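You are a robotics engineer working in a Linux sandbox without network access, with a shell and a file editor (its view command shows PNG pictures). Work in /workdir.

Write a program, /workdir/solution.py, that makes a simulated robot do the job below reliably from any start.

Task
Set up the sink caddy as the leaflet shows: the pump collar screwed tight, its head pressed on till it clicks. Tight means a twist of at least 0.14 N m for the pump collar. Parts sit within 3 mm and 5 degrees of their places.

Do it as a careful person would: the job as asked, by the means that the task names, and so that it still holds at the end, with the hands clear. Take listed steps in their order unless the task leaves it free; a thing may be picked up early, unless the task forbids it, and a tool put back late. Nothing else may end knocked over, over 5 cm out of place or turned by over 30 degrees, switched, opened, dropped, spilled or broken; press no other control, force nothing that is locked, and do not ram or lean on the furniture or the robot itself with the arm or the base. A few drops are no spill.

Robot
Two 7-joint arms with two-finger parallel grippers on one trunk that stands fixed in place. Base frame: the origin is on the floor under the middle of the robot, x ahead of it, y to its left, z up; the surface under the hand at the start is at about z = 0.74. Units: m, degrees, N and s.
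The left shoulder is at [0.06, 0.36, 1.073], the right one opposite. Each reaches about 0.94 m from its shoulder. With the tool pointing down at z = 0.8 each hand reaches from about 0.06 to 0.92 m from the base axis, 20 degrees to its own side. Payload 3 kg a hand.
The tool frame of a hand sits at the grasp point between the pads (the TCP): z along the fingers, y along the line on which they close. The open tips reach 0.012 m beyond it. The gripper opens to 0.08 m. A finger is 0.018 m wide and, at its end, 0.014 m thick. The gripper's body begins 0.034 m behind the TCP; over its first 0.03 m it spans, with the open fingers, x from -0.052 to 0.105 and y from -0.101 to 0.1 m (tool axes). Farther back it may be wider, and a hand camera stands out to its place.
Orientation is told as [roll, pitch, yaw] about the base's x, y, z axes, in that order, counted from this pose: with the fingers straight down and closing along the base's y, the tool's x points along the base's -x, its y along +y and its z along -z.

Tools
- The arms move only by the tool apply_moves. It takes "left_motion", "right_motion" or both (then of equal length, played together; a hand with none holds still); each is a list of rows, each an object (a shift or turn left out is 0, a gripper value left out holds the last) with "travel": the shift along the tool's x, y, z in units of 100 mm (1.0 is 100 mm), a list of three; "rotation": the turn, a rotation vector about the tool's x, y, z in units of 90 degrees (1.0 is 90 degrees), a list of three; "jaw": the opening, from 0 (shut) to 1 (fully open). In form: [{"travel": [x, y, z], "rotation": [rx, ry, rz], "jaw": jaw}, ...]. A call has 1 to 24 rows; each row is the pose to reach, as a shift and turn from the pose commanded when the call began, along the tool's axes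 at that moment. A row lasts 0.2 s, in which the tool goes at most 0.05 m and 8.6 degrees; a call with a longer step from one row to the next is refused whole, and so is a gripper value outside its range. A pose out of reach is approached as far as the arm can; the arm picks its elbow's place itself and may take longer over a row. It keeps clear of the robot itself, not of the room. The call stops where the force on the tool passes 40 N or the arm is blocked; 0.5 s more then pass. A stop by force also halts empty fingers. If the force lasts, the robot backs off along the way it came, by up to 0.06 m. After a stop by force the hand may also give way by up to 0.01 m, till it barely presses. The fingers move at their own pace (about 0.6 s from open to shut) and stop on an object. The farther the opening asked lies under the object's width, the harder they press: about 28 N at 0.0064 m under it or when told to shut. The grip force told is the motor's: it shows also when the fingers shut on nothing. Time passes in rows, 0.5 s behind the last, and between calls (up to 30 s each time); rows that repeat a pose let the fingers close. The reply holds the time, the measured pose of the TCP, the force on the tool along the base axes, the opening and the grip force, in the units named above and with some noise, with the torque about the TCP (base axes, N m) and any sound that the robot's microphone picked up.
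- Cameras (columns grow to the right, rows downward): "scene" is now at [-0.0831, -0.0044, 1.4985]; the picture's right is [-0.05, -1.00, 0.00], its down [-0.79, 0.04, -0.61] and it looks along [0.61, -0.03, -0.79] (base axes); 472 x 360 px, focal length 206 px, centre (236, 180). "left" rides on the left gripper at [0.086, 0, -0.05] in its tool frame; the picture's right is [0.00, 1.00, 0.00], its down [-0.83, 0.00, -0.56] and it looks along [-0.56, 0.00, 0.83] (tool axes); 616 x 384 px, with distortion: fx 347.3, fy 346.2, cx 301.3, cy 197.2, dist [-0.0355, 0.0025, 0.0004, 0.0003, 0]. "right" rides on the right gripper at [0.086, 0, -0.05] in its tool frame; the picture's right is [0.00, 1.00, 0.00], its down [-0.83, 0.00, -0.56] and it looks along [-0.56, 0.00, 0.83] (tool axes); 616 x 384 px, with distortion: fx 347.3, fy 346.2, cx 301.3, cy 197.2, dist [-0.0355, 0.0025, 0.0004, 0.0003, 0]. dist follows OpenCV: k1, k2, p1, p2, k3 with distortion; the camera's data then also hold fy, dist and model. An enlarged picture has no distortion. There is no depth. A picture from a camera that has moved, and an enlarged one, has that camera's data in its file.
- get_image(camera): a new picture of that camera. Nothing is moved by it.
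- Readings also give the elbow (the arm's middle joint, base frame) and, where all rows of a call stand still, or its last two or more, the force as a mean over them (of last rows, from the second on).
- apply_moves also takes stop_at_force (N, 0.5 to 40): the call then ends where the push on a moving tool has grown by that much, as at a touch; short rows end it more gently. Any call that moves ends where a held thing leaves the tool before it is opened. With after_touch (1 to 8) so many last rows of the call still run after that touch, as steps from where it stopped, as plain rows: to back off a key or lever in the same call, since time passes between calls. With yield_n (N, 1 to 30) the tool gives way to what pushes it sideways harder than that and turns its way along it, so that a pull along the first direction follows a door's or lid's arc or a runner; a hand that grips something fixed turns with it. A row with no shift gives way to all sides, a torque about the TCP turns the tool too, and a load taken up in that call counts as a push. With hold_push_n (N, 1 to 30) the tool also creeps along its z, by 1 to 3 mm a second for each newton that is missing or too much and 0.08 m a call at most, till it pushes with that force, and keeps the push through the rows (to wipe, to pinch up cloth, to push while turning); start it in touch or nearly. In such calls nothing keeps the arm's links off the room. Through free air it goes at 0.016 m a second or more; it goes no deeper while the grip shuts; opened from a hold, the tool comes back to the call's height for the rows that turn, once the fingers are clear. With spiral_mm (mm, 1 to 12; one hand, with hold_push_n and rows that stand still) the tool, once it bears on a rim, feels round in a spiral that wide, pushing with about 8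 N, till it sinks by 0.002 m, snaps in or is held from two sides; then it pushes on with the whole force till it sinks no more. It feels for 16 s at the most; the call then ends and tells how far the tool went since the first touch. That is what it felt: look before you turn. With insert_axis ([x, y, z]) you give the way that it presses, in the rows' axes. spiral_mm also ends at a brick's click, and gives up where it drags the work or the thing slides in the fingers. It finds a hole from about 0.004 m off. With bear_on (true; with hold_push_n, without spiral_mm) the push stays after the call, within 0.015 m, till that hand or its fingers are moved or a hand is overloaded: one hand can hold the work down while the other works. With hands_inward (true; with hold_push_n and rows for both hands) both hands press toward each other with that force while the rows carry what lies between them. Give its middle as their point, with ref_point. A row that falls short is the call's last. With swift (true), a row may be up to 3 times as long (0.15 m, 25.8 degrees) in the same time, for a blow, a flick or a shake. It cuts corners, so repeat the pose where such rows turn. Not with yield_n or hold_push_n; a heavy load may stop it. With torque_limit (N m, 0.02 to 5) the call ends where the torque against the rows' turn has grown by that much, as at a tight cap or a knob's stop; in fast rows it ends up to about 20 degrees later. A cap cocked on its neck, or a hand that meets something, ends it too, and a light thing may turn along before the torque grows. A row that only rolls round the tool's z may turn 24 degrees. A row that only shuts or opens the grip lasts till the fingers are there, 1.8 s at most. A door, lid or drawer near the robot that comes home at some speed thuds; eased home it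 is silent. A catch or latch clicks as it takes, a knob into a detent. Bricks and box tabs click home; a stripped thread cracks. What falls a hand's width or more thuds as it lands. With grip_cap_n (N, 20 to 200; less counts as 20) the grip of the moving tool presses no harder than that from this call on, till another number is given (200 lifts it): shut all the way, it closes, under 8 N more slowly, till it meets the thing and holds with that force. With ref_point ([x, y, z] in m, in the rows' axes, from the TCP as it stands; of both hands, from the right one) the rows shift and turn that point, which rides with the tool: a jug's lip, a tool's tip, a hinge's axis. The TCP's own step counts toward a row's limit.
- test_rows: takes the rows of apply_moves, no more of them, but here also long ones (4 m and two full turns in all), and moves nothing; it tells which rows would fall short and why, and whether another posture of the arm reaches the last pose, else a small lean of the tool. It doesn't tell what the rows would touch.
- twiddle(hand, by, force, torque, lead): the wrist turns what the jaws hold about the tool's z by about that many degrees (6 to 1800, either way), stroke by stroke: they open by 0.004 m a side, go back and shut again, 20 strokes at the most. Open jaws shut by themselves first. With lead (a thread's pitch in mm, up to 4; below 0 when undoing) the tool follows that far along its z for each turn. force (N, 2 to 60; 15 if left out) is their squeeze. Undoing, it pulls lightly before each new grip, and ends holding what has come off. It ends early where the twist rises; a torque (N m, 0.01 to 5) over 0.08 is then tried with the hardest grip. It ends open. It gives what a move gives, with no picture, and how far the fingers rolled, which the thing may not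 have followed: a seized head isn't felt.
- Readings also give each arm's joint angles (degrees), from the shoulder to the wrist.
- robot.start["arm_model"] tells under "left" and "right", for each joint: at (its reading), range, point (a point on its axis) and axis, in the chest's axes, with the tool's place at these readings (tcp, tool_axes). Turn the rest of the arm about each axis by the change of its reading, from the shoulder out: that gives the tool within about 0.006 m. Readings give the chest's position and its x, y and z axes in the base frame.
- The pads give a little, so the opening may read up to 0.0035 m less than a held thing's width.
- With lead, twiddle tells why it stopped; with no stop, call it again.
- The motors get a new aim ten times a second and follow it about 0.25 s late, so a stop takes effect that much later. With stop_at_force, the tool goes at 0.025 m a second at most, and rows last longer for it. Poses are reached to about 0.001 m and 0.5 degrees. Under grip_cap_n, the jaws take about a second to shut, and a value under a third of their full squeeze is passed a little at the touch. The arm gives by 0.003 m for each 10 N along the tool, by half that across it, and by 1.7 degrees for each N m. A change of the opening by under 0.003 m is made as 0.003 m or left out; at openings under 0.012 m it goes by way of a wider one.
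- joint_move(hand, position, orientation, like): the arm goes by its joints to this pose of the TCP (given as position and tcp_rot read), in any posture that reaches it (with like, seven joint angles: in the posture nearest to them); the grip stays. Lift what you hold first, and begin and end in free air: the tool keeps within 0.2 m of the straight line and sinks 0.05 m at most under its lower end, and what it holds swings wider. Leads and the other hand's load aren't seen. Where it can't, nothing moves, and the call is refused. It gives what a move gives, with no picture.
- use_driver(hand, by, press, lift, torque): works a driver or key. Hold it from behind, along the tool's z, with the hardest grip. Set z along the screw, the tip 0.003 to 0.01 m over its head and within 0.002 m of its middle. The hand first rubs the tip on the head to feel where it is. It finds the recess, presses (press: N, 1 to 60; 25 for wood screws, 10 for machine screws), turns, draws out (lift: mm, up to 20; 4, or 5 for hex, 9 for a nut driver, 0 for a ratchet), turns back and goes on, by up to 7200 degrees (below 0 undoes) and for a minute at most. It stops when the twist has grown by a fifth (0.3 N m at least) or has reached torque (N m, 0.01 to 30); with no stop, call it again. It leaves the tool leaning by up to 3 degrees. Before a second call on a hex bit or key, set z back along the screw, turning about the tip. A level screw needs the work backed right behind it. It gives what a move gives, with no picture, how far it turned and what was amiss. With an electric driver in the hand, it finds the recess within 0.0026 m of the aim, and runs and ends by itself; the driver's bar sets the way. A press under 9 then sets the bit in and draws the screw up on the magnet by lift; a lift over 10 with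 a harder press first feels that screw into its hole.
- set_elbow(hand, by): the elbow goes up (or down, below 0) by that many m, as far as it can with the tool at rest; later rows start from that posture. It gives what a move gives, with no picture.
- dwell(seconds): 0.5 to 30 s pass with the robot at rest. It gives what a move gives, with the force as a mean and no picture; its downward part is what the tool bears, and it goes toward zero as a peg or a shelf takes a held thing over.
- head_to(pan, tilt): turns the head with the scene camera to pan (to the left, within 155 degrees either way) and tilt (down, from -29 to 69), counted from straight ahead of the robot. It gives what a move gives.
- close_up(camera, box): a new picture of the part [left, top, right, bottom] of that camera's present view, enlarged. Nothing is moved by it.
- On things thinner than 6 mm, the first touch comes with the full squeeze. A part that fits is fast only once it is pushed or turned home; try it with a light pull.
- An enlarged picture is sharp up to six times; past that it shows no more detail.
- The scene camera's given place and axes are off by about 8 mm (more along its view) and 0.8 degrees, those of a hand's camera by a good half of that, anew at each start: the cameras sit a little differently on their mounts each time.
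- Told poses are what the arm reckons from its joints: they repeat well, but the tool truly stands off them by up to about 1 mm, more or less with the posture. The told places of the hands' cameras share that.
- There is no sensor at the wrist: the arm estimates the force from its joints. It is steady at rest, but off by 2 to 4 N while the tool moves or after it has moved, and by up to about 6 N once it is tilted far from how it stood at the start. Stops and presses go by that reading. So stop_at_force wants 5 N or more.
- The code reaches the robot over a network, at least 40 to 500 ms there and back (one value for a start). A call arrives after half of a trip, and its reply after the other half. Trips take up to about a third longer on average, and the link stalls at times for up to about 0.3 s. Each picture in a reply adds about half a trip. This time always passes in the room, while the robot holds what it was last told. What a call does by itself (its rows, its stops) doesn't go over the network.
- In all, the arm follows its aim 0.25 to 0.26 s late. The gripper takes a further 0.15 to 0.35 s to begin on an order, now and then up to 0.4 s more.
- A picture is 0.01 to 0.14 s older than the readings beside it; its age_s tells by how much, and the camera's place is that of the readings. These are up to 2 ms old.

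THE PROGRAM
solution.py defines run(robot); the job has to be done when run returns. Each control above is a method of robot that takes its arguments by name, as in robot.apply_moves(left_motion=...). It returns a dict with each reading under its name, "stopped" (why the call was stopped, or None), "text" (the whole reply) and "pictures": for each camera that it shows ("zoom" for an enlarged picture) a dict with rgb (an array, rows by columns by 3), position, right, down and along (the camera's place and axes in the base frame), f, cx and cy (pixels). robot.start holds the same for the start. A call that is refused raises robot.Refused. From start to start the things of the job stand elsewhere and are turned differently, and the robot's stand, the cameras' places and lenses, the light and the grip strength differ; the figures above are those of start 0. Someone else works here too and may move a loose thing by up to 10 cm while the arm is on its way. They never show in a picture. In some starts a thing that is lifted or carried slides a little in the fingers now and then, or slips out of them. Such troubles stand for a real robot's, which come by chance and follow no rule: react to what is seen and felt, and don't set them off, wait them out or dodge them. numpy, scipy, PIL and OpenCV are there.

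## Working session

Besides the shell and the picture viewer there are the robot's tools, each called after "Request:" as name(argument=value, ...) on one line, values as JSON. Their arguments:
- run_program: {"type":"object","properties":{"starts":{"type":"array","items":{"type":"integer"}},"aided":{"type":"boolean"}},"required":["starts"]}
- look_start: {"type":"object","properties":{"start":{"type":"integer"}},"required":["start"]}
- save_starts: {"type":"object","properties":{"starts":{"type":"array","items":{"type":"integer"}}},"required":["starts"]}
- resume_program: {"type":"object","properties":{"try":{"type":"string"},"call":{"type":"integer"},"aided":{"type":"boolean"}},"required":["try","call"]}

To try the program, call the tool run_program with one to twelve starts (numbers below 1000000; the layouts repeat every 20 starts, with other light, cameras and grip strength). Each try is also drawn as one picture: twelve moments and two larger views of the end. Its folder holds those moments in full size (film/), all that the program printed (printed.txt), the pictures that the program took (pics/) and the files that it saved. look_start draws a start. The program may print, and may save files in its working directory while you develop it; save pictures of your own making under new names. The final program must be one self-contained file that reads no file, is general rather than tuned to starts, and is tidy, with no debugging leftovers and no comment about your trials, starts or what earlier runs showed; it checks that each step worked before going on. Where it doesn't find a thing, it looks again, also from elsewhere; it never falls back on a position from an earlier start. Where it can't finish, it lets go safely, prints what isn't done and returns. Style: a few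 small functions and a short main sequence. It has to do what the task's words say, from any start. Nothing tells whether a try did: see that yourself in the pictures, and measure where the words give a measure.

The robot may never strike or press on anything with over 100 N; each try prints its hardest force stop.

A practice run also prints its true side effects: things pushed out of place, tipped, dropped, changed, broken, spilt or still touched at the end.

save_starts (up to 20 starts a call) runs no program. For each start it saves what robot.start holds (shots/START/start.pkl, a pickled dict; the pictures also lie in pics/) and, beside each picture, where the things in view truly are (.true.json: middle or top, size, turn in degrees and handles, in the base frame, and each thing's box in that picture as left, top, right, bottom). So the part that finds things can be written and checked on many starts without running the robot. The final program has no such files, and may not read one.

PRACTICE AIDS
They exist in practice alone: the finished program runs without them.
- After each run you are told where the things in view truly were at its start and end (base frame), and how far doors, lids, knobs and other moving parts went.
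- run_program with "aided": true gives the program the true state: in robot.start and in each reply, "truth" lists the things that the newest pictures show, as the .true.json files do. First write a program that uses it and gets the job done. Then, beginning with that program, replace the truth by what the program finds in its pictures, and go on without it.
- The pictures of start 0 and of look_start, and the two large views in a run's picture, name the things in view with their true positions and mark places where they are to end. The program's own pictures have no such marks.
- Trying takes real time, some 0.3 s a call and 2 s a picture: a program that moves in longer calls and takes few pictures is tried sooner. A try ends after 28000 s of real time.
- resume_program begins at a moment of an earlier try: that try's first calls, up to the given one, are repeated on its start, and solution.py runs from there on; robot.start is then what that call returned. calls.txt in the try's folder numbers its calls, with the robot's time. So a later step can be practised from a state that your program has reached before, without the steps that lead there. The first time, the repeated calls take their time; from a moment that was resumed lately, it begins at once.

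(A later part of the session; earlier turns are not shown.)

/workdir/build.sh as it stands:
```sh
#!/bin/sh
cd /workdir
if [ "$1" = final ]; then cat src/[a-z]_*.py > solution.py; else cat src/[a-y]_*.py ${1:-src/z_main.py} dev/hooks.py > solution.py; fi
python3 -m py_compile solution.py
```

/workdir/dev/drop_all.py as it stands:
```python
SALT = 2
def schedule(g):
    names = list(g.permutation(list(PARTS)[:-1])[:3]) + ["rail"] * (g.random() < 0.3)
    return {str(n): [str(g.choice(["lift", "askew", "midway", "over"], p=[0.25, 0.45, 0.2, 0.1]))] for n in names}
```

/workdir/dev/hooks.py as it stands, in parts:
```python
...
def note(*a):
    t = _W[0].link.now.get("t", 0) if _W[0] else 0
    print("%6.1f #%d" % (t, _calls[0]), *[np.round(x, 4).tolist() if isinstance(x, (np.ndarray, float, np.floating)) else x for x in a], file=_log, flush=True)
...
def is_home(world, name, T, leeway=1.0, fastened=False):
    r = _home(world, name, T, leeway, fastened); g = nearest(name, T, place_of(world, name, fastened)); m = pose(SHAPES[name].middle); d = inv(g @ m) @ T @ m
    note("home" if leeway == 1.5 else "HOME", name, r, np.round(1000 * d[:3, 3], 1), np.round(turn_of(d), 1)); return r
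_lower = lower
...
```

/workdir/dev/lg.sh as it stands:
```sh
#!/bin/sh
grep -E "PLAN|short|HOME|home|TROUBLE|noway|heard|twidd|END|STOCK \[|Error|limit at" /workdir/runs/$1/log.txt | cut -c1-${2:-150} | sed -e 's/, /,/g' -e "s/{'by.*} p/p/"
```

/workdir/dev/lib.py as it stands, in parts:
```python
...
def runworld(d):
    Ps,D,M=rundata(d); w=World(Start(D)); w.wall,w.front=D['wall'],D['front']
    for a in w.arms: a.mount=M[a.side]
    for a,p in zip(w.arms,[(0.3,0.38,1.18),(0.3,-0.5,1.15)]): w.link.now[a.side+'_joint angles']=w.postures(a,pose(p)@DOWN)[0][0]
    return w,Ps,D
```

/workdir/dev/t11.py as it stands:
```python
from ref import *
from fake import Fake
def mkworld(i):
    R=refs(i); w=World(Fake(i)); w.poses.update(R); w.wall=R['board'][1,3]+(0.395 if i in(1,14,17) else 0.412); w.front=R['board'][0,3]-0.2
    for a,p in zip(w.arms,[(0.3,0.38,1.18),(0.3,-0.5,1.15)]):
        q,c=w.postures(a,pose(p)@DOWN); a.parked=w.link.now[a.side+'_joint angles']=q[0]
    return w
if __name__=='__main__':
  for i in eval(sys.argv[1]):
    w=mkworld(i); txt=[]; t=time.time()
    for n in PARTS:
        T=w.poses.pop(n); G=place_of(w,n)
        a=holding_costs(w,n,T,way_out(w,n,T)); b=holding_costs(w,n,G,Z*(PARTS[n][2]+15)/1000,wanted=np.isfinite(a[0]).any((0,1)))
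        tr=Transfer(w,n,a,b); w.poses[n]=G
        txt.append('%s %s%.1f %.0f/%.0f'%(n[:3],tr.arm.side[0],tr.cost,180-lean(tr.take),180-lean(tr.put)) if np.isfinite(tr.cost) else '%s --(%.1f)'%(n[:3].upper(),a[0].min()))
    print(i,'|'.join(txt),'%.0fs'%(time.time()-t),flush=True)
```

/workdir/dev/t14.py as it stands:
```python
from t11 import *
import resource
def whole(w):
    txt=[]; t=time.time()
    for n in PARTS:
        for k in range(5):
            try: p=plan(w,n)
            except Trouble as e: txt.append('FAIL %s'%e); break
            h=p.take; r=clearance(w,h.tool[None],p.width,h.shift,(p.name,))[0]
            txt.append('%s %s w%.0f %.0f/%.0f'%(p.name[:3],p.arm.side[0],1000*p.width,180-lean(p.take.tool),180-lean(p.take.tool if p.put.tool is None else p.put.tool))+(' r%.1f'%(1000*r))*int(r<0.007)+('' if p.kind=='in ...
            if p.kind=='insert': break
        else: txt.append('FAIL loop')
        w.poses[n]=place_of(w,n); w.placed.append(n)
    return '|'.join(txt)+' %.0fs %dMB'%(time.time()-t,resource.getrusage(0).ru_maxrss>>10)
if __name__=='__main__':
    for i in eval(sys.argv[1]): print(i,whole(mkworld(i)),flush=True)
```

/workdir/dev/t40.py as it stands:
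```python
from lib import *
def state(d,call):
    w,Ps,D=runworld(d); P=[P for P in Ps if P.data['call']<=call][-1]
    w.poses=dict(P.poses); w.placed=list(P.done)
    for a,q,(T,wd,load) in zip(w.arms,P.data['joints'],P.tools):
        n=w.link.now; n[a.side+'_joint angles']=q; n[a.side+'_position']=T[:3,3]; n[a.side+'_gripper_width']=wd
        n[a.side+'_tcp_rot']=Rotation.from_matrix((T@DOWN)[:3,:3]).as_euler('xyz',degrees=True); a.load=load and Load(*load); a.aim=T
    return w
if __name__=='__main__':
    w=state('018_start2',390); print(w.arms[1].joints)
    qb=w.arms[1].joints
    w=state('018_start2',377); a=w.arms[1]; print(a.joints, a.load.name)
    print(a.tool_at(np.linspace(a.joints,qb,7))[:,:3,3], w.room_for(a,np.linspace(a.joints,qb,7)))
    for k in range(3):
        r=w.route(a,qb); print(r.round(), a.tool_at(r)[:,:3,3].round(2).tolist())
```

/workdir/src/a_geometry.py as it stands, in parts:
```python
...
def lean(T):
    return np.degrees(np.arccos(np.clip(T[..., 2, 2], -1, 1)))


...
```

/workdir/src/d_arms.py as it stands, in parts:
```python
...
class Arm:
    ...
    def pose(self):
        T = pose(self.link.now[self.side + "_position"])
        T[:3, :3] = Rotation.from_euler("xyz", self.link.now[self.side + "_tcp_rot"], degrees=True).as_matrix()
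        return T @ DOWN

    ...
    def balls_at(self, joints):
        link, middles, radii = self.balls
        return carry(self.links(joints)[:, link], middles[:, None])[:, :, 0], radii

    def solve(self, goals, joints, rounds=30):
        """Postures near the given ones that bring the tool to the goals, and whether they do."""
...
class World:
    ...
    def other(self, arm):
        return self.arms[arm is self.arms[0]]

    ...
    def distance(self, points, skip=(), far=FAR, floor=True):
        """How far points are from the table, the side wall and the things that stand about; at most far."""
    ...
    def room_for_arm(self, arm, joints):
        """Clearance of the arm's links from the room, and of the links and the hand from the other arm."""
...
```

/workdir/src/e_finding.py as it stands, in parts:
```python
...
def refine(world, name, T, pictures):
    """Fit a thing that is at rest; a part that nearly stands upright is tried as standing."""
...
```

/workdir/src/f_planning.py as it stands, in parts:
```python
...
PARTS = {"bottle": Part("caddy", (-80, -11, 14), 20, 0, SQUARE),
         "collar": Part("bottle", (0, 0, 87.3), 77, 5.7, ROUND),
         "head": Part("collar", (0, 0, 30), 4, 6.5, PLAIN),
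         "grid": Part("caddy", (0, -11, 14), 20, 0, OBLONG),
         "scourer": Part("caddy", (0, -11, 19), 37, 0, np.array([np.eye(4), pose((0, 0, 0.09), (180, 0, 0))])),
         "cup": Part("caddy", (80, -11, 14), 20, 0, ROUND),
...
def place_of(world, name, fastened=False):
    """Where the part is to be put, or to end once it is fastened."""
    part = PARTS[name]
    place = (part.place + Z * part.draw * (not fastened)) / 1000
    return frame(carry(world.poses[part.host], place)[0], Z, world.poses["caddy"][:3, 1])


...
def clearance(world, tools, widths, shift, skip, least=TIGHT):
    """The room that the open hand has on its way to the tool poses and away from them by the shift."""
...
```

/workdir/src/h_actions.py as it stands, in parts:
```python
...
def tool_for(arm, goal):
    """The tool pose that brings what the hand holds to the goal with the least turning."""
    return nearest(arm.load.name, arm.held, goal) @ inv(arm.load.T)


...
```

```bash
cd /workdir/dev && export OPENBLAS_NUM_THREADS=1 && cat > t82.py <<'E'
# score of an absent part at its place
from t40 import *
res={n:[] for n in PARTS}
for run in ['025_start41','025_start47','025_start48','025_start49','025_start53','025_start56','025_start57','025_start59']:
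    w,Ps,D=runworld(run)
    for k,name in enumerate(PARTS):
        S=[P for P in Ps if len(P.done)==k-1 and not any(t[2] for t in P.tools)][-4:] if k else Ps[2:8]
        if not S: continue
        w.poses=dict(D['poses']); 
        for n in list(PARTS)[k:]: w.poses.pop(n,None)
        if 'head' in w.poses or name!='head' or 1:
            T=place_of(w,name); U,s=refine(w,name,T,S); res[name].append('%.2f'%s)
for n in res: print(n,*res[n])
E
python3 t82.py > o1.txt 2>&1 & python3 t14.py "range(0,20,2)" > o2.txt 2>&1; wait; cat o1.txt o2.txt
```

```text
bottle 0.13 0.16 0.16 0.12 0.17 0.13 0.14 0.16
collar 0.19 0.18 0.25 0.24 0.22 0.31 0.17 0.22
head 0.25 0.12 0.18 0.18 0.21 0.20 0.32 0.22
grid 0.29 0.08 0.14 0.16 0.18 0.17 0.21 0.17
scourer 0.23 0.32 0.22 0.21 0.15 0.22 0.15 0.25
cup 0.16 0.19 0.22 0.14 0.16 0.20 0.18 0.19
brush 0.21 0.24 0.17 0.20 0.34 0.26 0.25 0.21
rail 0.13 0.14 0.07 0.13 0.14 0.14 0.17 0.21
0 bot r w50 1/0|col r w14 15/0 set down90|col r w33 45/45|hea r w25 1/30|gri r w3 0/0|sco r w30 1/0 set down0|sco r w68 15/15|cup r w54 0/0|bru l w30 29/30|rai l w8 1/0 64s 256MB
2 bot r w50 0/0|col l w33 30/60|hea l w25 1/0|gri r w3 1/0|sco r w30 0/0 set down0|sco r w68 0/0|cup r w54 0/0|bru r w30 0/0|rai l w8 15/15 39s 256MB
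4 bot r w50 1/0 set down90|bot r w50 45/45|col r w33 15/90|hea l w25 29/30|gri l w3 16/0|sco r w30 0/0 set down0|sco r w68 0/0|cup r w54 0/0|bru r w30 0/0|rai l w8 15/15 59s 256MB
6 bot l w50 0/0|col l w14 44/45|hea l w25 16/15|gri l w3 1/0|sco l w30 0/0 set down0|sco r w68 15/15|cup r w54 0/0|bru l w30 15/15|rai l w8 1/0 45s 258MB
8 bot r w50 0/0|col l w33 43/45 r6.1|hea r w25 15/15|gri r w3 18/15 set down0|gri l w3 0/0|sco r w30 0/0 set down0|sco r w68 15/15|cup r w54 30/30 set down0|cup r w54 0/0|bru l w30 30/30|rai r w8 0/0 43s 264MB
10 bot l w50 0/0 set down90|bot r w50 45/45|col l w18 15/0 set down90|col r w33 45/45|hea l w25 2/0|gri r w3 1/0|sco l w30 0/0 set down0|sco r w68 15/15|cup l w54 0/0|bru r w30 15/15|rai l w8 0/0 68s 264MB
12 bot l w50 0/0|col r w6 2/0 set down90|col r w33 45/45|hea r w25 2/0|gri r w3 0/0|sco r w30 1/0 set down0|sco r w68 0/0|cup r w54 2/0|bru l w30 16/15|rai l w8 15/15 58s 264MB
14 bot r w50 16/15|col r w33 43/45|hea r w25 14/15|gri l w3 0/0|sco r w30 0/0 set down0|sco r w68 0/0|cup r w54 0/0|bru l w30 0/0|rai l w8 0/0 41s 264MB
16 bot r w50 14/0|col r w33 15/90|hea r w25 2/0|gri l w3 15/15 set down0|gri l w3 0/0|sco r w30 15/15 set down0|sco r w68 15/15|cup r w54 0/0|bru r w30 1/0|rai l w8 1/0 46s 265MB
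18 bot r w50 0/0|col r w33 20/75|hea l w25 15/15|gri l w3 25/0|sco r w30 0/0 set down0|sco r w68 0/0|cup r w54 14/0|bru l w30 15/15 set down0|bru r w30 0/0|rai r w8 15/15 45s 268MB
```

```bash
cd /workdir && sed -i 's/SALT = 2/SALT = 3/' dev/drop_all.py && ./build.sh && cat dev/drops.py dev/drop_all.py >> solution.py && python3 -m py_compile solution.py && rm -rf bak/src10 && cp -r src bak/src10
```

```text
(no output)
```

Request:
run_program(starts=[20,21,22,25,26,28,29,30,31,33,34,38], aided=true)

```text
start 20: the program ran to its end; ended at 2581 s after 1245 calls; force stops 0; side effects: none; picture: runs/028_start20/film.png
truly, at the start (base frame, m): sink caddy middle [0.568, -0.198, 0.757], turned -83.0 degrees; cloth rail middle [0.605, 0.23, 0.822], turned 0.0 degrees; drip grid middle [0.387, 0.215, 0.761], turned -160.0 degrees; pink scourer middle [0.505, 0.245, 0.797], turned -90.0 degrees; brush cup middle [0.418, 0.068, 0.759], turned 46.0 degrees; palm brush middle [0.654, 0.26, 0.778], turned -122.0 degrees; amber bottle middle [0.515, 0.048, 0.801], turned 81.0 degrees; pump collar middle [0.705, 0.05, 0.756], turned 158.0 degrees; pump head middle [0.46, -0.071, 0.752], turned -1.0 degrees; caddy parts board middle [0.535, 0.15, 0.789], turned -90.0 degrees
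truly, at the end (base frame, m): sink caddy middle [0.568, -0.198, 0.757], turned -83.0 degrees; cloth rail middle [0.618, -0.192, 0.824], turned 7.0 degrees; drip grid middle [0.558, -0.199, 0.775], turned -84.0 degrees; pink scourer middle [0.557, -0.198, 0.804], turned -83.0 degrees; brush cup middle [0.567, -0.278, 0.773], turned 81.0 degrees; palm brush middle [0.567, -0.279, 0.797], turned -161.0 degrees; amber bottle middle [0.549, -0.12, 0.803], turned 97.0 degrees; pump collar middle [0.549, -0.12, 0.826], turned 51.0 degrees; pump head middle [0.534, -0.121, 0.881], turned -83.0 degrees
the head slipped out of the fingers
the grid slipped out of the fingers
the grid is not where it was
the brush slipped out of the fingers
the rail slipped out of the fingers

start 21: the program ran to its end; ended at 1815 s after 1049 calls; force stops 0; side effects: none; picture: runs/028_start21/film.png
truly, at the start (base frame, m): sink caddy middle [0.648, -0.238, 0.757], turned -98.0 degrees; cloth rail middle [0.719, 0.237, 0.822], turned -9.0 degrees; drip grid middle [0.656, 0.34, 0.773], turned 180.0 degrees; pink scourer middle [0.623, 0.267, 0.797], turned -99.0 degrees; brush cup middle [0.494, 0.007, 0.759], turned -2.0 degrees; palm brush middle [0.649, 0.04, 0.79], turned -178.0 degrees; amber bottle middle [0.521, 0.249, 0.794], turned -28.0 degrees; pump collar middle [0.746, -0.251, 0.756], turned -119.0 degrees; pump head middle [0.705, 0.033, 0.763], turned 171.0 degrees; caddy parts board middle [0.638, 0.169, 0.789], turned -99.0 degrees
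truly, at the end (base frame, m): sink caddy middle [0.648, -0.238, 0.757], turned -98.0 degrees; cloth rail middle [0.719, 0.237, 0.822], turned -9.0 degrees; drip grid middle [0.637, -0.237, 0.775], turned -97.0 degrees; pink scourer middle [0.531, -0.429, 0.785], turned 0.0 degrees; brush cup middle [0.494, 0.007, 0.759], turned -2.0 degrees; palm brush middle [0.649, 0.04, 0.79], turned -178.0 degrees; amber bottle middle [0.648, -0.157, 0.803], turned -98.0 degrees; pump collar middle [0.648, -0.157, 0.826], turned -38.0 degrees; pump head middle [0.634, -0.155, 0.882], turned -98.0 degrees
the bottle slipped out of the fingers
the grid sits badly in the hand
the grid sits badly in the hand
the scourer sits badly in the hand
the scourer sits badly in the hand
the scourer sits badly in the hand
the scourer sits badly in the hand
the scourer sits badly in the hand
the scourer sits badly in the hand
the scourer sits badly in the hand
the scourer sits badly in the hand
not done: scourer, cup, brush, rail

start 22: the program ran to its end; ended at 2698 s after 1267 calls; force stops 1, the hardest at 40 N; side effects: none; picture: runs/028_start22/film.png
truly, at the start (base frame, m): sink caddy middle [0.579, -0.226, 0.757], turned -100.0 degrees; cloth rail middle [0.655, 0.23, 0.822], turned 0.0 degrees; drip grid middle [0.498, 0.317, 0.773], turned -107.0 degrees; pink scourer middle [0.555, 0.245, 0.797], turned -90.0 degrees; brush cup middle [0.567, 0.098, 0.771], turned 34.0 degrees; palm brush middle [0.714, -0.1, 0.778], turned 101.0 degrees; amber bottle middle [0.45, 0.026, 0.789], turned 55.0 degrees; pump collar middle [0.753, 0.229, 0.756], turned -130.0 degrees; pump head middle [0.455, 0.149, 0.751], turned -92.0 degrees; caddy parts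 board middle [0.585, 0.15, 0.789], turned -90.0 degrees; caddy leaflet middle [0.89, -0.079, 0.873], turned -88.0 degrees
truly, at the end (base frame, m): sink caddy middle [0.579, -0.226, 0.757], turned -100.0 degrees; cloth rail middle [0.628, -0.235, 0.824], turned -10.0 degrees; drip grid middle [0.568, -0.224, 0.775], turned 80.0 degrees; pink scourer middle [0.568, -0.225, 0.804], turned -102.0 degrees; brush cup middle [0.553, -0.303, 0.773], turned -167.0 degrees; palm brush middle [0.554, -0.303, 0.797], turned 52.0 degrees; amber bottle middle [0.583, -0.145, 0.803], turned 80.0 degrees; pump collar middle [0.583, -0.145, 0.826], turned 50.0 degrees; pump head middle [0.568, -0.142, 0.882], turned -100.0 degrees
the bottle slipped out of the fingers
the head slipped out of the fingers
the scourer did not stay in its place
the cup is not where it was
the cup slipped out of the fingers

start 25: the program ran to its end; ended at 3206 s after 1413 calls; force stops 0; side effects: none; picture: runs/028_start25/film.png
truly, at the start (base frame, m): sink caddy middle [0.594, -0.216, 0.757], turned -83.0 degrees; cloth rail middle [0.655, 0.23, 0.822], turned 0.0 degrees; drip grid middle [0.44, 0.249, 0.761], turned 48.0 degrees; pink scourer middle [0.555, 0.245, 0.797], turned -90.0 degrees; brush cup middle [0.512, -0.017, 0.771], turned -63.0 degrees; palm brush middle [0.424, 0.146, 0.762], turned -84.0 degrees; amber bottle middle [0.725, 0.026, 0.789], turned 134.0 degrees; pump collar middle [0.707, 0.306, 0.756], turned -71.0 degrees; pump head middle [0.717, 0.159, 0.751], turned -22.0 degrees; caddy parts board middle [0.585, 0.15, 0.789], turned -90.0 degrees
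truly, at the end (base frame, m): sink caddy middle [0.594, -0.216, 0.757], turned -83.0 degrees; cloth rail middle [0.644, -0.21, 0.824], turned 7.0 degrees; drip grid middle [0.584, -0.217, 0.775], turned -83.0 degrees; pink scourer middle [0.583, -0.216, 0.804], turned -83.0 degrees; brush cup middle [0.593, -0.297, 0.773], turned -9.0 degrees; palm brush middle [0.593, -0.296, 0.797], turned -130.0 degrees; amber bottle middle [0.574, -0.138, 0.803], turned -173.0 degrees; pump collar middle [0.574, -0.138, 0.826], turned -159.0 degrees; pump head middle [0.559, -0.14, 0.881], turned -83.0 degrees
the collar slipped out of the fingers
the fingers did not get the collar
the grid slipped out of the fingers
the brush slipped out of the fingers
the rail slipped out of the fingers
the rail slipped out of the fingers
the rail slipped out of the fingers
the rail is not where it was

start 26: the program ran to its end; ended at 3419 s after 1387 calls; force stops 0; side effects: none; picture: runs/028_start26/film.png
truly, at the start (base frame, m): sink caddy middle [0.559, -0.135, 0.757], turned -108.0 degrees; cloth rail middle [0.605, 0.33, 0.822], turned 0.0 degrees; drip grid middle [0.516, 0.512, 0.761], turned 111.0 degrees; pink scourer middle [0.505, 0.345, 0.797], turned -90.0 degrees; brush cup middle [0.402, 0.202, 0.759], turned -156.0 degrees; palm brush middle [0.564, 0.44, 0.79], turned -93.0 degrees; amber bottle middle [0.618, 0.084, 0.801], turned 45.0 degrees; pump collar middle [0.528, 0.058, 0.767], turned -87.0 degrees; pump head middle [0.627, 0.17, 0.763], turned 91.0 degrees; caddy parts board middle [0.535, 0.25, 0.789], turned -90.0 degrees
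truly, at the end (base frame, m): sink caddy middle [0.559, -0.135, 0.757], turned -108.0 degrees; cloth rail middle [0.605, 0.33, 0.822], turned 0.0 degrees; drip grid middle [0.549, -0.133, 0.775], turned -108.0 degrees; pink scourer middle [0.549, -0.132, 0.804], turned -109.0 degrees; brush cup middle [0.523, -0.208, 0.773], turned -167.0 degrees; palm brush middle [0.507, -0.213, 0.812], turned 53.0 degrees; amber bottle middle [0.573, -0.056, 0.803], turned 72.0 degrees; pump collar middle [0.573, -0.056, 0.826], turned 42.0 degrees; pump head middle [0.56, -0.051, 0.881], turned -109.0 degrees
the head slipped out of the fingers
the grid is not where it was
the cup slipped out of the fingers
the brush slipped out of the fingers
the brush was not found
the brush was not found
the brush was not found
the brush was not found
the brush was not found
the brush was not found
the brush was not found
not done: brush, rail

start 28: the program ran to its end; ended at 845 s after 354 calls; force stops 0; side effects: none; picture: runs/028_start28/film.png
truly, at the start (base frame, m): sink caddy middle [0.52, -0.232, 0.757], turned -81.0 degrees; cloth rail middle [0.555, 0.23, 0.822], turned 0.0 degrees; drip grid middle [0.364, 0.359, 0.768], turned -106.0 degrees; pink scourer middle [0.455, 0.245, 0.797], turned -90.0 degrees; brush cup middle [0.473, 0.379, 0.759], turned -82.0 degrees; palm brush middle [0.613, 0.277, 0.778], turned -107.0 degrees; amber bottle middle [0.512, 0.038, 0.801], turned -126.0 degrees; pump collar middle [0.631, 0.061, 0.755], turned -36.0 degrees; pump head middle [0.621, -0.063, 0.751], turned 72.0 degrees; caddy leaflet middle [0.795, -0.094, 0.873], turned -87.0 degrees; caddy parts board middle [0.485, 0.15, 0.789], turned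 -90.0 degrees
truly, at the end (base frame, m): sink caddy middle [0.52, -0.232, 0.757], turned -81.0 degrees; cloth rail middle [0.555, 0.23, 0.822], turned 0.0 degrees; drip grid middle [0.364, 0.359, 0.768], turned -106.0 degrees; pink scourer middle [0.455, 0.245, 0.797], turned -90.0 degrees; brush cup middle [0.473, 0.379, 0.759], turned -82.0 degrees; palm brush middle [0.613, 0.277, 0.778], turned -107.0 degrees; amber bottle middle [0.499, -0.172, 0.798], turned -171.0 degrees; pump collar middle [0.631, 0.061, 0.757], turned -30.0 degrees; pump head middle [0.621, -0.063, 0.751], turned 72.0 degrees
the bottle slipped out of the fingers
no way to move the bottle
no way to move the bottle
no way to move the bottle
no way to move the bottle
no way to move the bottle
no way to move the bottle
no way to move the bottle
not done: bottle, collar, head, grid, scourer, cup, brush, rail

start 29: the program ran to its end; ended at 891 s after 385 calls; force stops 0; side effects: none; picture: runs/028_start29/film.png
truly, at the start (base frame, m): sink caddy middle [0.681, -0.11, 0.757], turned -93.0 degrees; cloth rail middle [0.755, 0.33, 0.822], turned 0.0 degrees; drip grid middle [0.596, 0.472, 0.767], turned 119.0 degrees; pink scourer middle [0.655, 0.345, 0.797], turned -90.0 degrees; brush cup middle [0.582, 0.193, 0.767], turned 47.0 degrees; palm brush middle [0.722, 0.118, 0.79], turned 76.0 degrees; amber bottle middle [0.845, 0.363, 0.789], turned -173.0 degrees; pump collar middle [0.816, 0.041, 0.756], turned 71.0 degrees; pump head middle [0.804, 0.153, 0.751], turned -121.0 degrees; caddy parts board middle [0.685, 0.25, 0.789], turned -90.0 degrees
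truly, at the end (base frame, m): sink caddy middle [0.681, -0.11, 0.757], turned -93.0 degrees; cloth rail middle [0.755, 0.33, 0.822], turned 0.0 degrees; drip grid middle [0.596, 0.472, 0.767], turned 119.0 degrees; pink scourer middle [0.655, 0.345, 0.797], turned -90.0 degrees; brush cup middle [0.582, 0.193, 0.767], turned 47.0 degrees; palm brush middle [0.722, 0.118, 0.79], turned 76.0 degrees; amber bottle middle [0.821, 0.274, 0.766], turned 147.0 degrees; pump collar middle [0.816, 0.041, 0.756], turned 71.0 degrees; pump head middle [0.804, 0.153, 0.751], turned -121.0 degrees
the bottle slipped out of the fingers
no way to move the bottle
no way to move the bottle
no way to move the bottle
no way to move the bottle
no way to move the bottle
no way to move the bottle
no way to move the bottle
not done: bottle, collar, head, grid, scourer, cup, brush, rail

start 30: the program ran to its end; ended at 3303 s after 1503 calls; force stops 2, the hardest at 40 N; side effects: none; picture: runs/028_start30/film.png
truly, at the start (base frame, m): sink caddy middle [0.564, -0.109, 0.757], turned -91.0 degrees; cloth rail middle [0.605, 0.33, 0.822], turned 0.0 degrees; drip grid middle [0.393, 0.281, 0.761], turned -74.0 degrees; pink scourer middle [0.505, 0.345, 0.797], turned -90.0 degrees; brush cup middle [0.517, 0.413, 0.771], turned -138.0 degrees; palm brush middle [0.45, -0.005, 0.778], turned 5.0 degrees; amber bottle middle [0.69, 0.038, 0.766], turned -31.0 degrees; pump collar middle [0.657, 0.2, 0.756], turned 71.0 degrees; pump head middle [0.427, 0.094, 0.751], turned -161.0 degrees; caddy parts board middle [0.535, 0.25, 0.789], turned -90.0 degrees; caddy leaflet middle [0.846, 0.012, 0.873], turned -95.0 degrees
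truly, at the end (base frame, m): sink caddy middle [0.564, -0.109, 0.757], turned -91.0 degrees; cloth rail middle [0.614, -0.11, 0.824], turned -1.0 degrees; drip grid middle [0.553, -0.108, 0.775], turned 89.0 degrees; pink scourer middle [0.554, -0.108, 0.804], turned -91.0 degrees; brush cup middle [0.551, -0.188, 0.773], turned 7.0 degrees; palm brush middle [0.552, -0.188, 0.797], turned -173.0 degrees; amber bottle middle [0.555, -0.028, 0.803], turned 179.0 degrees; pump collar middle [0.555, -0.028, 0.826], turned 123.0 degrees; pump head middle [0.541, -0.028, 0.881], turned -91.0 degrees
the bottle slipped out of the fingers
the collar slipped out of the fingers
the collar slipped out of the fingers
the collar slipped out of the fingers
the scourer slipped out of the fingers
no way for the left arm
no way for the right arm
the brush slipped out of the fingers

start 31: the program ran to its end; ended at 3247 s after 1657 calls; force stops 1, the hardest at 40 N; side effects: none; picture: runs/028_start31/film.png
truly, at the start (base frame, m): sink caddy middle [0.564, -0.226, 0.757], turned -95.0 degrees; cloth rail middle [0.605, 0.23, 0.822], turned 0.0 degrees; drip grid middle [0.528, 0.325, 0.773], turned -131.0 degrees; pink scourer middle [0.505, 0.245, 0.797], turned -90.0 degrees; brush cup middle [0.413, 0.209, 0.759], turned -74.0 degrees; palm brush middle [0.664, 0.274, 0.778], turned -38.0 degrees; amber bottle middle [0.406, 0.082, 0.789], turned -8.0 degrees; pump collar middle [0.405, 0.282, 0.754], turned -109.0 degrees; pump head middle [0.442, -0.091, 0.751], turned 140.0 degrees; caddy parts board middle [0.535, 0.15, 0.789], turned -90.0 degrees; caddy leaflet middle [0.84, -0.103, 0.873], turned -99.0 degrees
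truly, at the end (base frame, m): sink caddy middle [0.564, -0.226, 0.757], turned -95.0 degrees; cloth rail middle [0.614, -0.231, 0.824], turned 175.0 degrees; drip grid middle [0.553, -0.226, 0.775], turned 85.0 degrees; pink scourer middle [0.553, -0.225, 0.804], turned -95.0 degrees; brush cup middle [0.547, -0.305, 0.773], turned -44.0 degrees; palm brush middle [0.546, -0.306, 0.797], turned 120.0 degrees; amber bottle middle [0.56, -0.146, 0.803], turned -5.0 degrees; pump collar middle [0.56, -0.146, 0.826], turned 91.0 degrees; pump head middle [0.546, -0.145, 0.882], turned -95.0 degrees
the collar slipped out of the fingers
the head slipped out of the fingers
the head was not found
the scourer slipped out of the fingers
the fingers did not get the scourer
the rail slipped out of the fingers

start 33: the program ran to its end; ended at 2679 s after 1186 calls; force stops 0; side effects: none; picture: runs/028_start33/film.png
truly, at the start (base frame, m): sink caddy middle [0.633, -0.174, 0.757], turned -89.0 degrees; cloth rail middle [0.655, 0.28, 0.822], turned 0.0 degrees; drip grid middle [0.574, 0.168, 0.773], turned -86.0 degrees; pink scourer middle [0.555, 0.295, 0.797], turned -90.0 degrees; brush cup middle [0.588, 0.446, 0.759], turned 64.0 degrees; palm brush middle [0.452, 0.093, 0.778], turned 170.0 degrees; amber bottle middle [0.399, 0.199, 0.765], turned 74.0 degrees; pump collar middle [0.479, -0.085, 0.756], turned -11.0 degrees; pump head middle [0.468, 0.269, 0.751], turned -23.0 degrees; caddy parts board middle [0.585, 0.2, 0.789], turned -90.0 degrees
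truly, at the end (base frame, m): sink caddy middle [0.633, -0.174, 0.757], turned -89.0 degrees; cloth rail middle [0.683, -0.173, 0.824], turned 1.0 degrees; drip grid middle [0.622, -0.174, 0.775], turned 91.0 degrees; pink scourer middle [0.621, -0.173, 0.804], turned -89.0 degrees; brush cup middle [0.623, -0.254, 0.773], turned 113.0 degrees; palm brush middle [0.623, -0.254, 0.797], turned 152.0 degrees; amber bottle middle [0.622, -0.093, 0.803], turned 1.0 degrees; pump collar middle [0.622, -0.093, 0.826], turned -52.0 degrees; pump head middle [0.607, -0.093, 0.882], turned -91.0 degrees
the bottle slipped out of the fingers
the collar slipped out of the fingers
the head is not where it was
the grid slipped out of the fingers
the scourer slipped out of the fingers

start 34: the program ran to its end; ended at 2246 s after 1137 calls; force stops 0; side effects: none; picture: runs/028_start34/film.png
truly, at the start (base frame, m): sink caddy middle [0.424, -0.173, 0.757], turned -94.0 degrees; cloth rail middle [0.515, 0.304, 0.822], turned 4.0 degrees; drip grid middle [0.468, 0.058, 0.773], turned 83.0 degrees; pink scourer middle [0.415, 0.312, 0.797], turned -86.0 degrees; brush cup middle [0.304, 0.203, 0.759], turned 23.0 degrees; palm brush middle [0.459, 0.126, 0.79], turned -104.0 degrees; amber bottle middle [0.579, 0.204, 0.789], turned -125.0 degrees; pump collar middle [0.312, -0.05, 0.756], turned -95.0 degrees; pump head middle [0.358, 0.128, 0.751], turned 14.0 degrees; caddy leaflet middle [0.746, -0.034, 0.873], turned -89.0 degrees; caddy parts board middle [0.451, 0.22, 0.789], turned -86.0 degrees
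truly, at the end (base frame, m): sink caddy middle [0.424, -0.173, 0.757], turned -94.0 degrees; cloth rail middle [0.473, -0.176, 0.824], turned -4.0 degrees; drip grid middle [0.412, -0.172, 0.775], turned 86.0 degrees; pink scourer middle [0.412, -0.172, 0.804], turned -94.0 degrees; brush cup middle [0.407, -0.253, 0.773], turned 44.0 degrees; palm brush middle [0.408, -0.252, 0.797], turned -139.0 degrees; amber bottle middle [0.418, -0.092, 0.803], turned -94.0 degrees; pump collar middle [0.418, -0.092, 0.826], turned 13.0 degrees; pump head middle [0.404, -0.091, 0.882], turned -94.0 degrees
the bottle slipped out of the fingers
the collar is not tight
the cup slipped out of the fingers
the brush slipped out of the fingers

start 38: the program ran to its end; ended at 2148 s after 1115 calls; force stops 0; side effects: none; picture: runs/028_start38/film.png
truly, at the start (base frame, m): sink caddy middle [0.621, -0.229, 0.757], turned -87.0 degrees; cloth rail middle [0.655, 0.23, 0.822], turned 0.0 degrees; drip grid middle [0.482, 0.363, 0.767], turned -29.0 degrees; pink scourer middle [0.555, 0.245, 0.797], turned -90.0 degrees; brush cup middle [0.468, -0.056, 0.765], turned -25.0 degrees; palm brush middle [0.72, 0.305, 0.778], turned 154.0 degrees; amber bottle middle [0.738, -0.038, 0.789], turned 1.0 degrees; pump collar middle [0.548, 0.008, 0.767], turned 134.0 degrees; pump head middle [0.715, 0.162, 0.751], turned -100.0 degrees; caddy parts board middle [0.585, 0.15, 0.789], turned -90.0 degrees; caddy leaflet middle [0.914, -0.108, 0.873], turned -90.0 degrees
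truly, at the end (base frame, m): sink caddy middle [0.621, -0.229, 0.757], turned -87.0 degrees; cloth rail middle [0.671, -0.227, 0.824], turned 3.0 degrees; drip grid middle [0.61, -0.229, 0.775], turned 93.0 degrees; pink scourer middle [0.61, -0.229, 0.804], turned -88.0 degrees; brush cup middle [0.614, -0.31, 0.773], turned -31.0 degrees; palm brush middle [0.614, -0.309, 0.797], turned -151.0 degrees; amber bottle middle [0.606, -0.15, 0.803], turned -87.0 degrees; pump collar middle [0.606, -0.15, 0.826], turned -177.0 degrees; pump head middle [0.591, -0.151, 0.881], turned -86.0 degrees
the bottle slipped out of the fingers
no way to move the bottle
no way to move the bottle
no way to move the bottle
the collar slipped out of the fingers
the scourer slipped out of the fingers
```

```bash
cd /workdir && dev/lg.sh 028_start21 130 | sed -n 1,70p
```

```text
   4.5 #2 STOCK ['board','bottle','brush','caddy','collar','cup','grid','head','leaflet','rail','scourer']
 110.0 #57 HOME rail False [-482.3,-41.4,-0.9] [0.0,0.0,-1.1]
 110.0 #57 HOME rail False [483.4,40.2,2.0] [-2.8,-1.9,0.0]
 110.0 #57 HOME rail False [40.8,-28.3,9.5] [143.7,-44.0,-5.5]
 110.0 #57 HOME rail True [-0.1,-0.6,-0.1] [0.0,-0.0,-0.1]
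 110.0 #57 HOME rail False [-482.3,-41.3,-1.3] [0.0,0.0,-1.1]
 110.0 #57 HOME rail False [-3.3,-5.0,-12.0] [-0.0,0.0,0.1]
 110.0 #57 HOME rail False [-482.3,-41.4,-0.9] [0.0,0.0,-1.1]
 110.0 #57 HOME rail False [-482.3,-41.4,-1.1] [0.0,0.0,-1.1]
 110.0 #57 HOME rail False [482.3,41.3,-1.2] [-0.0,-0.0,-1.1]
 110.0 #57 HOME rail False [30.9,-22.0,19.9] [145.0,-43.7,3.9]
 110.0 #57 HOME rail False [-483.4,-41.7,-0.3] [179.4,-1.2,0.4]
 110.0 #57 HOME rail False [-483.0,-41.8,-2.6] [0.8,179.5,-0.4]
 110.0 #57 HOME rail False [24.0,-46.7,2.7] [-19.6,0.5,-35.6]
 110.0 #57 HOME scourer False [-498.8,-79.9,-6.8] [-0.0,0.0,-1.2]
 110.0 #57 HOME scourer False [-502.4,79.7,7.0] [5.0,-175.6,0.7]
 110.0 #57 HOME scourer True [-1.4,-0.7,0.6] [-0.8,0.7,-0.3]
 110.0 #57 HOME scourer False [-4.3,-1.0,-4.5] [4.2,-8.8,-7.0]
 110.0 #57 HOME bottle False [388.0,178.4,-9.4] [-15.7,2.7,-19.8]
 110.0 #57 HOME bottle False [178.4,-388.0,-9.4] [2.7,15.7,-19.8]
 110.0 #57 HOME bottle False [-388.0,-178.4,-9.4] [15.7,-2.6,-19.9]
 110.0 #57 HOME bottle True [0.8,0.7,0.1] [-0.0,-0.0,-0.8]
 110.0 #57 HOME bottle False [19.4,8.8,21.3] [1.9,5.7,1.3]
 110.0 #57 HOME cup False [150.5,315.0,-14.2] [-0.0,0.0,-0.0]
 110.0 #57 HOME cup False [-281.5,-206.4,-14.2] [-0.0,-0.0,0.0]
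 110.0 #57 HOME cup False [-26.6,348.1,-14.2] [-0.0,0.0,-0.0]
 110.0 #57 HOME cup True [-1.7,0.0,0.1] [0.0,-0.0,-0.0]
 110.0 #57 HOME cup False [-20.7,-19.4,20.1] [-0.0,-0.0,0.0]
 110.0 #57 HOME grid False [-575.8,-56.3,-1.8] [-0.0,0.0,-82.8]
 110.0 #57 HOME grid False [575.8,56.3,-1.8] [0.0,-0.0,-82.8]
 110.0 #57 HOME grid True [0.3,0.7,-0.3] [-0.0,-0.0,-0.1]
 110.0 #57 HOME grid False [0.3,16.2,19.9] [-0.0,-0.0,-0.4]
 110.0 #57 HOME brush False [-222.8,278.9,-7.0] [-0.0,-0.0,0.0]
 110.0 #57 HOME brush False [332.8,128.9,-7.0] [-0.0,0.0,-0.0]
 110.0 #57 HOME brush False [325.9,-145.6,-7.0] [0.0,0.0,0.0]
 110.0 #57 HOME brush True [-0.9,-0.0,-0.0] [0.8,3.7,0.0]
 110.0 #57 HOME brush False [-20.9,15.6,15.2] [-0.6,-9.6,0.0]
 247.3 #124 HOME bottle False [387.1,178.5,-9.0] [-15.5,2.7,-20.1]
 247.3 #124 PLAN bottle right w 50 tilt 16/0 insert  4s
 276.7 #144 TROUBLE the bottle slipped out of the fingers
 287.6 #150 STOCK ['bottle']
 362.5 #185 HOME scourer False [-500.5,-79.9,-6.6] [-0.0,0.0,-4.1]
 362.5 #185 HOME scourer False [-504.3,-80.1,-7.0] [0.0,0.0,167.6]
 362.5 #185 HOME scourer True [-0.7,-1.2,0.2] [-0.3,0.0,-0.6]
 362.5 #185 HOME scourer False [-500.5,-79.9,-6.6] [-0.0,0.0,-4.1]
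 362.5 #185 HOME scourer False [0.4,10.9,-5.0] [-0.0,0.0,-0.4]
 362.5 #185 HOME scourer False [-500.5,-79.9,-6.6] [-0.0,0.0,-4.1]
 362.5 #185 HOME bottle False [-379.9,-125.0,-1.9] [-0.0,0.0,-14.8]
 362.5 #185 HOME bottle False [379.9,125.0,-1.9] [0.0,-0.0,-14.8]
 362.5 #185 HOME bottle False [125.0,-379.9,-1.9] [-0.0,-0.0,-14.8]
 362.5 #185 HOME bottle True [2.2,-0.3,-0.0] [0.0,0.0,-1.7]
 362.5 #185 HOME bottle False [378.7,132.5,45.0] [-11.9,-4.3,-15.8]
 362.5 #185 HOME bottle False [-16.6,6.1,18.3] [-8.8,0.6,-0.5]
 362.5 #185 HOME bottle False [381.3,126.4,32.1] [-4.4,2.7,-16.1]
 417.0 #206 HOME bottle False [125.0,-379.7,-2.0] [-0.0,-0.0,-14.6]
 417.0 #206 PLAN bottle left w 50 tilt 0/0 insert  2s
 468.0 #242 short bottle 20.2
 477.8 #249 home bottle True [-0.8,-0.1,0.4] [0.1,0.1,-1.8]
 499.6 #265 HOME bottle True [-0.7,0.2,0.4] [-0.3,-0.0,-0.0]
 513.5 #269 HOME collar False [-37.8,-131.9,-77.4] [67.1,70.2,66.1]
 513.5 #269 PLAN collar right w 33 tilt 15/0 set down [0.531,-0.4453] 20s
 566.9 #290 short collar -0.0
 577.6 #300 HOME collar False [279.9,-101.0,-76.9] [62.6,75.4,67.1]
 577.6 #300 HOME collar False [275.2,-113.1,-76.7] [54.6,78.5,56.1]
 577.6 #300 HOME collar False [277.5,-107.3,-76.8] [60.0,76.3,62.9]
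 592.8 #309 HOME collar False [272.0,-119.6,-76.8] [60.8,74.4,60.9]
 592.8 #309 PLAN collar right w 33 tilt 45/45 insert  20s
 674.3 #346 short collar -0.0
 676.8 #351 home collar True [-0.3,0.3,-0.3] [-0.5,-0.1,0.0]
 696.5 #364 HOME collar True [0.6,0.8,0.2] [0.6,-0.8,-0.0]
```

```bash
cd /workdir && python3 - <<'E'
s=open('dev/hooks.py').read()
s=s.replace('''    note("home" if leeway == 1.5''','''    if __import__("sys")._getframe(1).f_code.co_name in ("seat", "seen_home"): note("home" if leeway == 1.5''')
open('dev/hooks.py','w').write(s)
E
sed -i 's/^grep -E \(.*\) \/workdir\/runs\/\$1\/log.txt/grep -E \1 \/workdir\/runs\/$1\/log.txt | grep -vE "HOME .* False .*[0-9]{2}\\.[0-9].*\\] \\["/' dev/lg.sh; cat dev/lg.sh; grep -nE "PLAN|TROUBLE|DROP" runs/028_start21/log.txt | sed -n 7,30p | cut -c1-120
```

```text
#!/bin/sh
grep -E "PLAN|short|HOME|home|TROUBLE|noway|heard|twidd|END|STOCK \[|Error|limit at" /workdir/runs/$1/log.txt | grep -vE "HOME .* False .*[0-9]{2}\.[0-9].*\] \[" | cut -c1-${2:-150} | sed -e 's/, /,/g' -e "s/{'by.*} p/p/"
500: 822.1 #400 PLAN head right w 25 tilt 0/0 insert  8s
590: 981.5 #494 PLAN grid left w 38 tilt 0/0 set down [0.531, -0.11] 1s
628:1047.6 #536 PLAN grid right w 3 tilt 0/0 insert  1s
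647:1081.8 #563 TROUBLE the grid sits badly in the hand
657:1104.6 #578 PLAN grid right w 3 tilt 0/1 set down [0.531, -0.43] 2s
675:1137.4 #598 PLAN grid right w 3 tilt 0/0 insert  2s
694:1167.6 #623 TROUBLE the grid sits badly in the hand
704:1193.7 #638 PLAN grid right w 3 tilt 0/0 insert  1s
745:1271.7 #692 PLAN scourer right w 30 tilt 30/30 set down [0.531, -0.43] 2s
778:1332.1 #729 PLAN scourer right w 68 tilt 0/0 insert  1s
792:1362.0 #750 TROUBLE the scourer sits badly in the hand
806:1389.5 #769 PLAN scourer right w 68 tilt 0/0 insert  2s
811:1398.3 #776 TROUBLE the scourer sits badly in the hand
826:1426.1 #796 PLAN scourer right w 68 tilt 0/0 set down [0.531, -0.43] 2s
843:1455.5 #815 PLAN scourer right w 68 tilt 0/0 insert  2s
857:1484.2 #836 TROUBLE the scourer sits badly in the hand
871:1511.2 #851 PLAN scourer right w 68 tilt 0/1 insert  2s
877:1521.0 #859 TROUBLE the scourer sits badly in the hand
891:1552.2 #878 PLAN scourer right w 68 tilt 1/1 set down [0.531, -0.43] 2s
909:1582.9 #897 PLAN scourer right w 68 tilt 0/0 insert  1s
924:1612.0 #918 TROUBLE the scourer sits badly in the hand
942:1643.3 #936 PLAN scourer right w 68 tilt 0/1 insert  1s
948:1654.6 #944 TROUBLE the scourer sits badly in the hand
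962:1684.9 #963 PLAN scourer right w 68 tilt 1/1 set down [0.531, -0.43] 1s
```

```bash
cd /workdir && sed -n 778,812p runs/028_start21/log.txt | cut -c1-170 | sed -e 's/, /,/g' -e 's/  */ /g'; grep " first " runs/028_start21/log.txt; cd dev; cat > t83.py <<'E'
from t40 import *
for call in (563,623,750,776):
    w=state('028_start21',call); arm=[a for a in w.arms if a.load][0]; name=arm.load.name
    P=[P for P in runworld('028_start21')[1] if P.data['call']<=call][-1]
    tool=tool_for(arm,place_of(w,name)); j,r=arm.solve(tool,arm.joints)
    print(call,name,arm.side,arm.joints,j,r,w.room_for_arm(arm,j),clearance(w,tool[None],arm.load.width,0*Z,(),0), tool[:3,3], lean(tool))
    o=w.other(arm); print('  other',o.pose[:3,3],o.joints, (w.distance(arm.balls_at(j)[0],far=0.12)-arm.balls_at(j)[1]).min())
E
python3 t83.py
```

```text
1332.1 #729 PLAN scourer right w 68 tilt 0/0 insert 1s
1335.0 #730 apply r 1 jaw p [0.3001,-0.5005,1.15] F [2.7,-2.4,0.5] w 0.0799 0.1 
1339.6 #731 joint r 0 p [0.5321,-0.4304,0.882] F [3.4,-0.3,-1.7] w 0.0799 0.1 
1340.7 #734 fit scourer 237-237 0.88 d [0.9,-0.1,0.0] [0.2,-0.1,-0.0] at [0.5325,-0.43,0.7849] lean 0.2
1342.2 #735 apply r 2 p [0.5326,-0.4305,0.862] F [2.9,-0.9,-0.7] w 0.0799 0.1 
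1345.0 #736 apply r 2 {'stop_at_force': 8} p [0.5324,-0.4306,0.812] F [2.8,-1.5,-0.3] w 0.0799 0.0 
1346.4 #737 apply r 1 jaw p [0.5324,-0.4305,0.8125] F [3.2,-0.3,2.8] w 0.0437 7.8 
1349.5 #739 apply r 5 p [0.5328,-0.4304,0.8866] F [3.8,-1.8,-0.3] w 0.0428 6.6 
1350.6 #742 fit scourer 238-239 0.91 d [-1.0,-0.4,0.9] [-0.5,0.6,0.1] at [0.5319,-0.4301,0.8591] lean 0.6
1354.7 #743 joint r 0 p [0.6375,-0.2379,0.9129] F [3.6,-1.2,-0.5] w 0.0427 7.0 
1358.9 #746 joint l 0 p [0.5269,0.1863,1.118] F [-2.2,2.3,0.0] w 0.051 0.0 
1360.9 #747 joint l 0 p [0.5469,-0.1037,0.9646] F [-0.7,1.9,-0.5] w 0.051 0.0 
1362.0 #750 fit caddy 240-242 0.77 d [0.1,-0.2,-0.8] [-0.0,0.0,0.0] at [0.6481,-0.2388,0.7568] lean 0.1
1362.0 #750 fit scourer 240-242 0.82 d [0.1,-0.2,-0.6] [-0.7,-0.2,0.7] at [0.638,-0.2368,0.8849] lean 0.2
1362.0 #750 TROUBLE the scourer sits badly in the hand
1364.3 #753 fit scourer 243-244 0.81 d [0.0,0.6,-0.3] [-0.1,-0.1,-0.8] at [0.638,-0.2361,0.8846] lean 0.1
1364.3 #753 SURE caddy
1367.2 #754 joint l 0 p [0.3948,-0.1201,0.9538] F [-2.3,-0.1,-0.3] w 0.051 0.0 
1369.3 #755 joint l 0 p [0.3915,-0.1272,0.8749] F [-2.0,2.6,1.2] w 0.051 0.1 
1371.3 #756 joint l 0 p [0.4766,-0.2034,0.9019] F [-3.6,0.5,-0.9] w 0.051 0.1 
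1376.0 #760 joint l 0 p [0.3916,-0.1264,0.8745] F [-2.8,0.6,0.8] w 0.051 0.0 
1378.1 #761 joint l 0 p [0.395,-0.1201,0.9543] F [-0.5,2.6,0.8] w 0.051 0.0 
1379.3 #762 joint l 0 p [0.5466,-0.1033,0.9638] F [-1.4,2.1,0.5] w 0.051 0.2 
1381.5 #763 joint l 0 p [0.614,-0.0531,1.0466] F [-1.3,-0.3,-0.3] w 0.051 0.1 
1382.9 #764 joint l 0 p [0.6843,-0.0527,1.0476] F [-2.9,4.3,1.0] w 0.051 0.2 
1384.0 #767 fit caddy 245-248 0.68 d [1.5,1.2,-0.2] [0.0,-0.0,0.1] at [0.6496,-0.2376,0.7566] lean 0.2
1387.3 #768 joint l 0 p [0.5472,0.2221,1.2231] F [-3.9,1.7,1.0] w 0.051 0.0 
1389.5 #769 joint l 0 p [0.2999,0.3805,1.1798] F [-1.0,2.1,0.9] w 0.051 0.0 
1389.5 #769 PLAN scourer right w 68 tilt 0/0 insert 2s
1395.1 #772 joint l 0 p [0.528,0.1873,1.1169] F [-1.8,-0.8,0.3] w 0.051 0.0 
1397.2 #773 joint l 0 p [0.5477,-0.1032,0.9635] F [-1.6,-0.6,0.7] w 0.051 0.0 
1398.3 #776 fit caddy 249-251 0.76 d [-1.4,-1.0,-0.1] [0.0,-0.0,-0.1] at [0.6482,-0.2386,0.7565] lean 0.2
1398.3 #776 fit scourer 249-251 0.83 d [-0.1,-0.1,0.1] [0.0,0.1,0.6] at [0.6381,-0.2362,0.8846] lean 0.2
1398.3 #776 TROUBLE the scourer sits badly in the hand
1400.8 #779 fit scourer 252-253 0.81 d [0.0,0.2,-0.3] [-0.1,-0.0,-0.7] at [0.6381,-0.236,0.8843] lean 0.2
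  55.9 #33 first [[1.03, 1.07, -2.61, 0.25, 0.09, 0.24], [2.5, 2.42, -11.7, 0.26, -0.06, 0.16]] 0.5666 0.431
 475.3 #243     apply l 2  {'hold_push_n': 10, 'spiral_mm': 3} p [0.6488, -0.1569, 0.8241] F [-1.3, 0.6, 0.7] w 0.05 28.4  it sank and bears again, or is held from two sides {'the left tool went since the first touch': [-0.0004, -0.0006, -0.02]}
563 grid right [ 41.7  36.4 -33.  108.2  28.2  43.6  90.2] [[ 39.1937  43.6052 -29.2432 106.7069  32.1397  38.0016  88.1346]] [ True] [-0.0001] [0.0027] [ 0.6785 -0.2419  0.7873] 179.42575303577962
  other [ 0.5066 -0.1512  0.9154] [ 43.1  27.    1.2 114.4 -64.4   7.8  72.7] 0.03798158097267151
623 grid right [ 41.5  36.5 -32.9 107.7  27.7  44.2  90.8] [[ 39.102   43.3843 -29.0709 106.6536  31.719   37.7661  88.2507]] [ True] [0.0011] [0.004] [ 0.6801 -0.2407  0.7895] 179.1942262316275
  other [ 0.5072 -0.1511  0.9151] [ 44.5  27.1  -0.3 114.4 -63.6   7.2  72.4] 0.038087766647338865
750 scourer right [ 13.   19.   -1.1 118.    0.7  43.1 -71. ] [[ 13.4017  27.8276  -1.3723 118.7705  -0.0605  33.3381 -70.1606]] [ True] [0.0024] [0.012] [ 0.6367 -0.238   0.8319] 179.3229632417119
  other [ 0.5468 -0.1037  0.9644] [ 18.1  22.1  25.9 123.1   2.1   2.3 -18.8] 0.04799999731779099
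776 scourer right [ 13.   19.   -1.1 118.    0.7  43.1 -71. ] [[ 12.7711  28.0557  -0.8823 118.3047   1.1331  33.7129 -71.5625]] [ True] [0.0038] [0.012] [ 0.6383 -0.2378  0.832 ] 179.775252315261
  other [ 0.5476 -0.1031  0.9634] [ 19.2  22.1  25.1 123.1   5.2   1.9 -21.4] 0.04799999731779099
```

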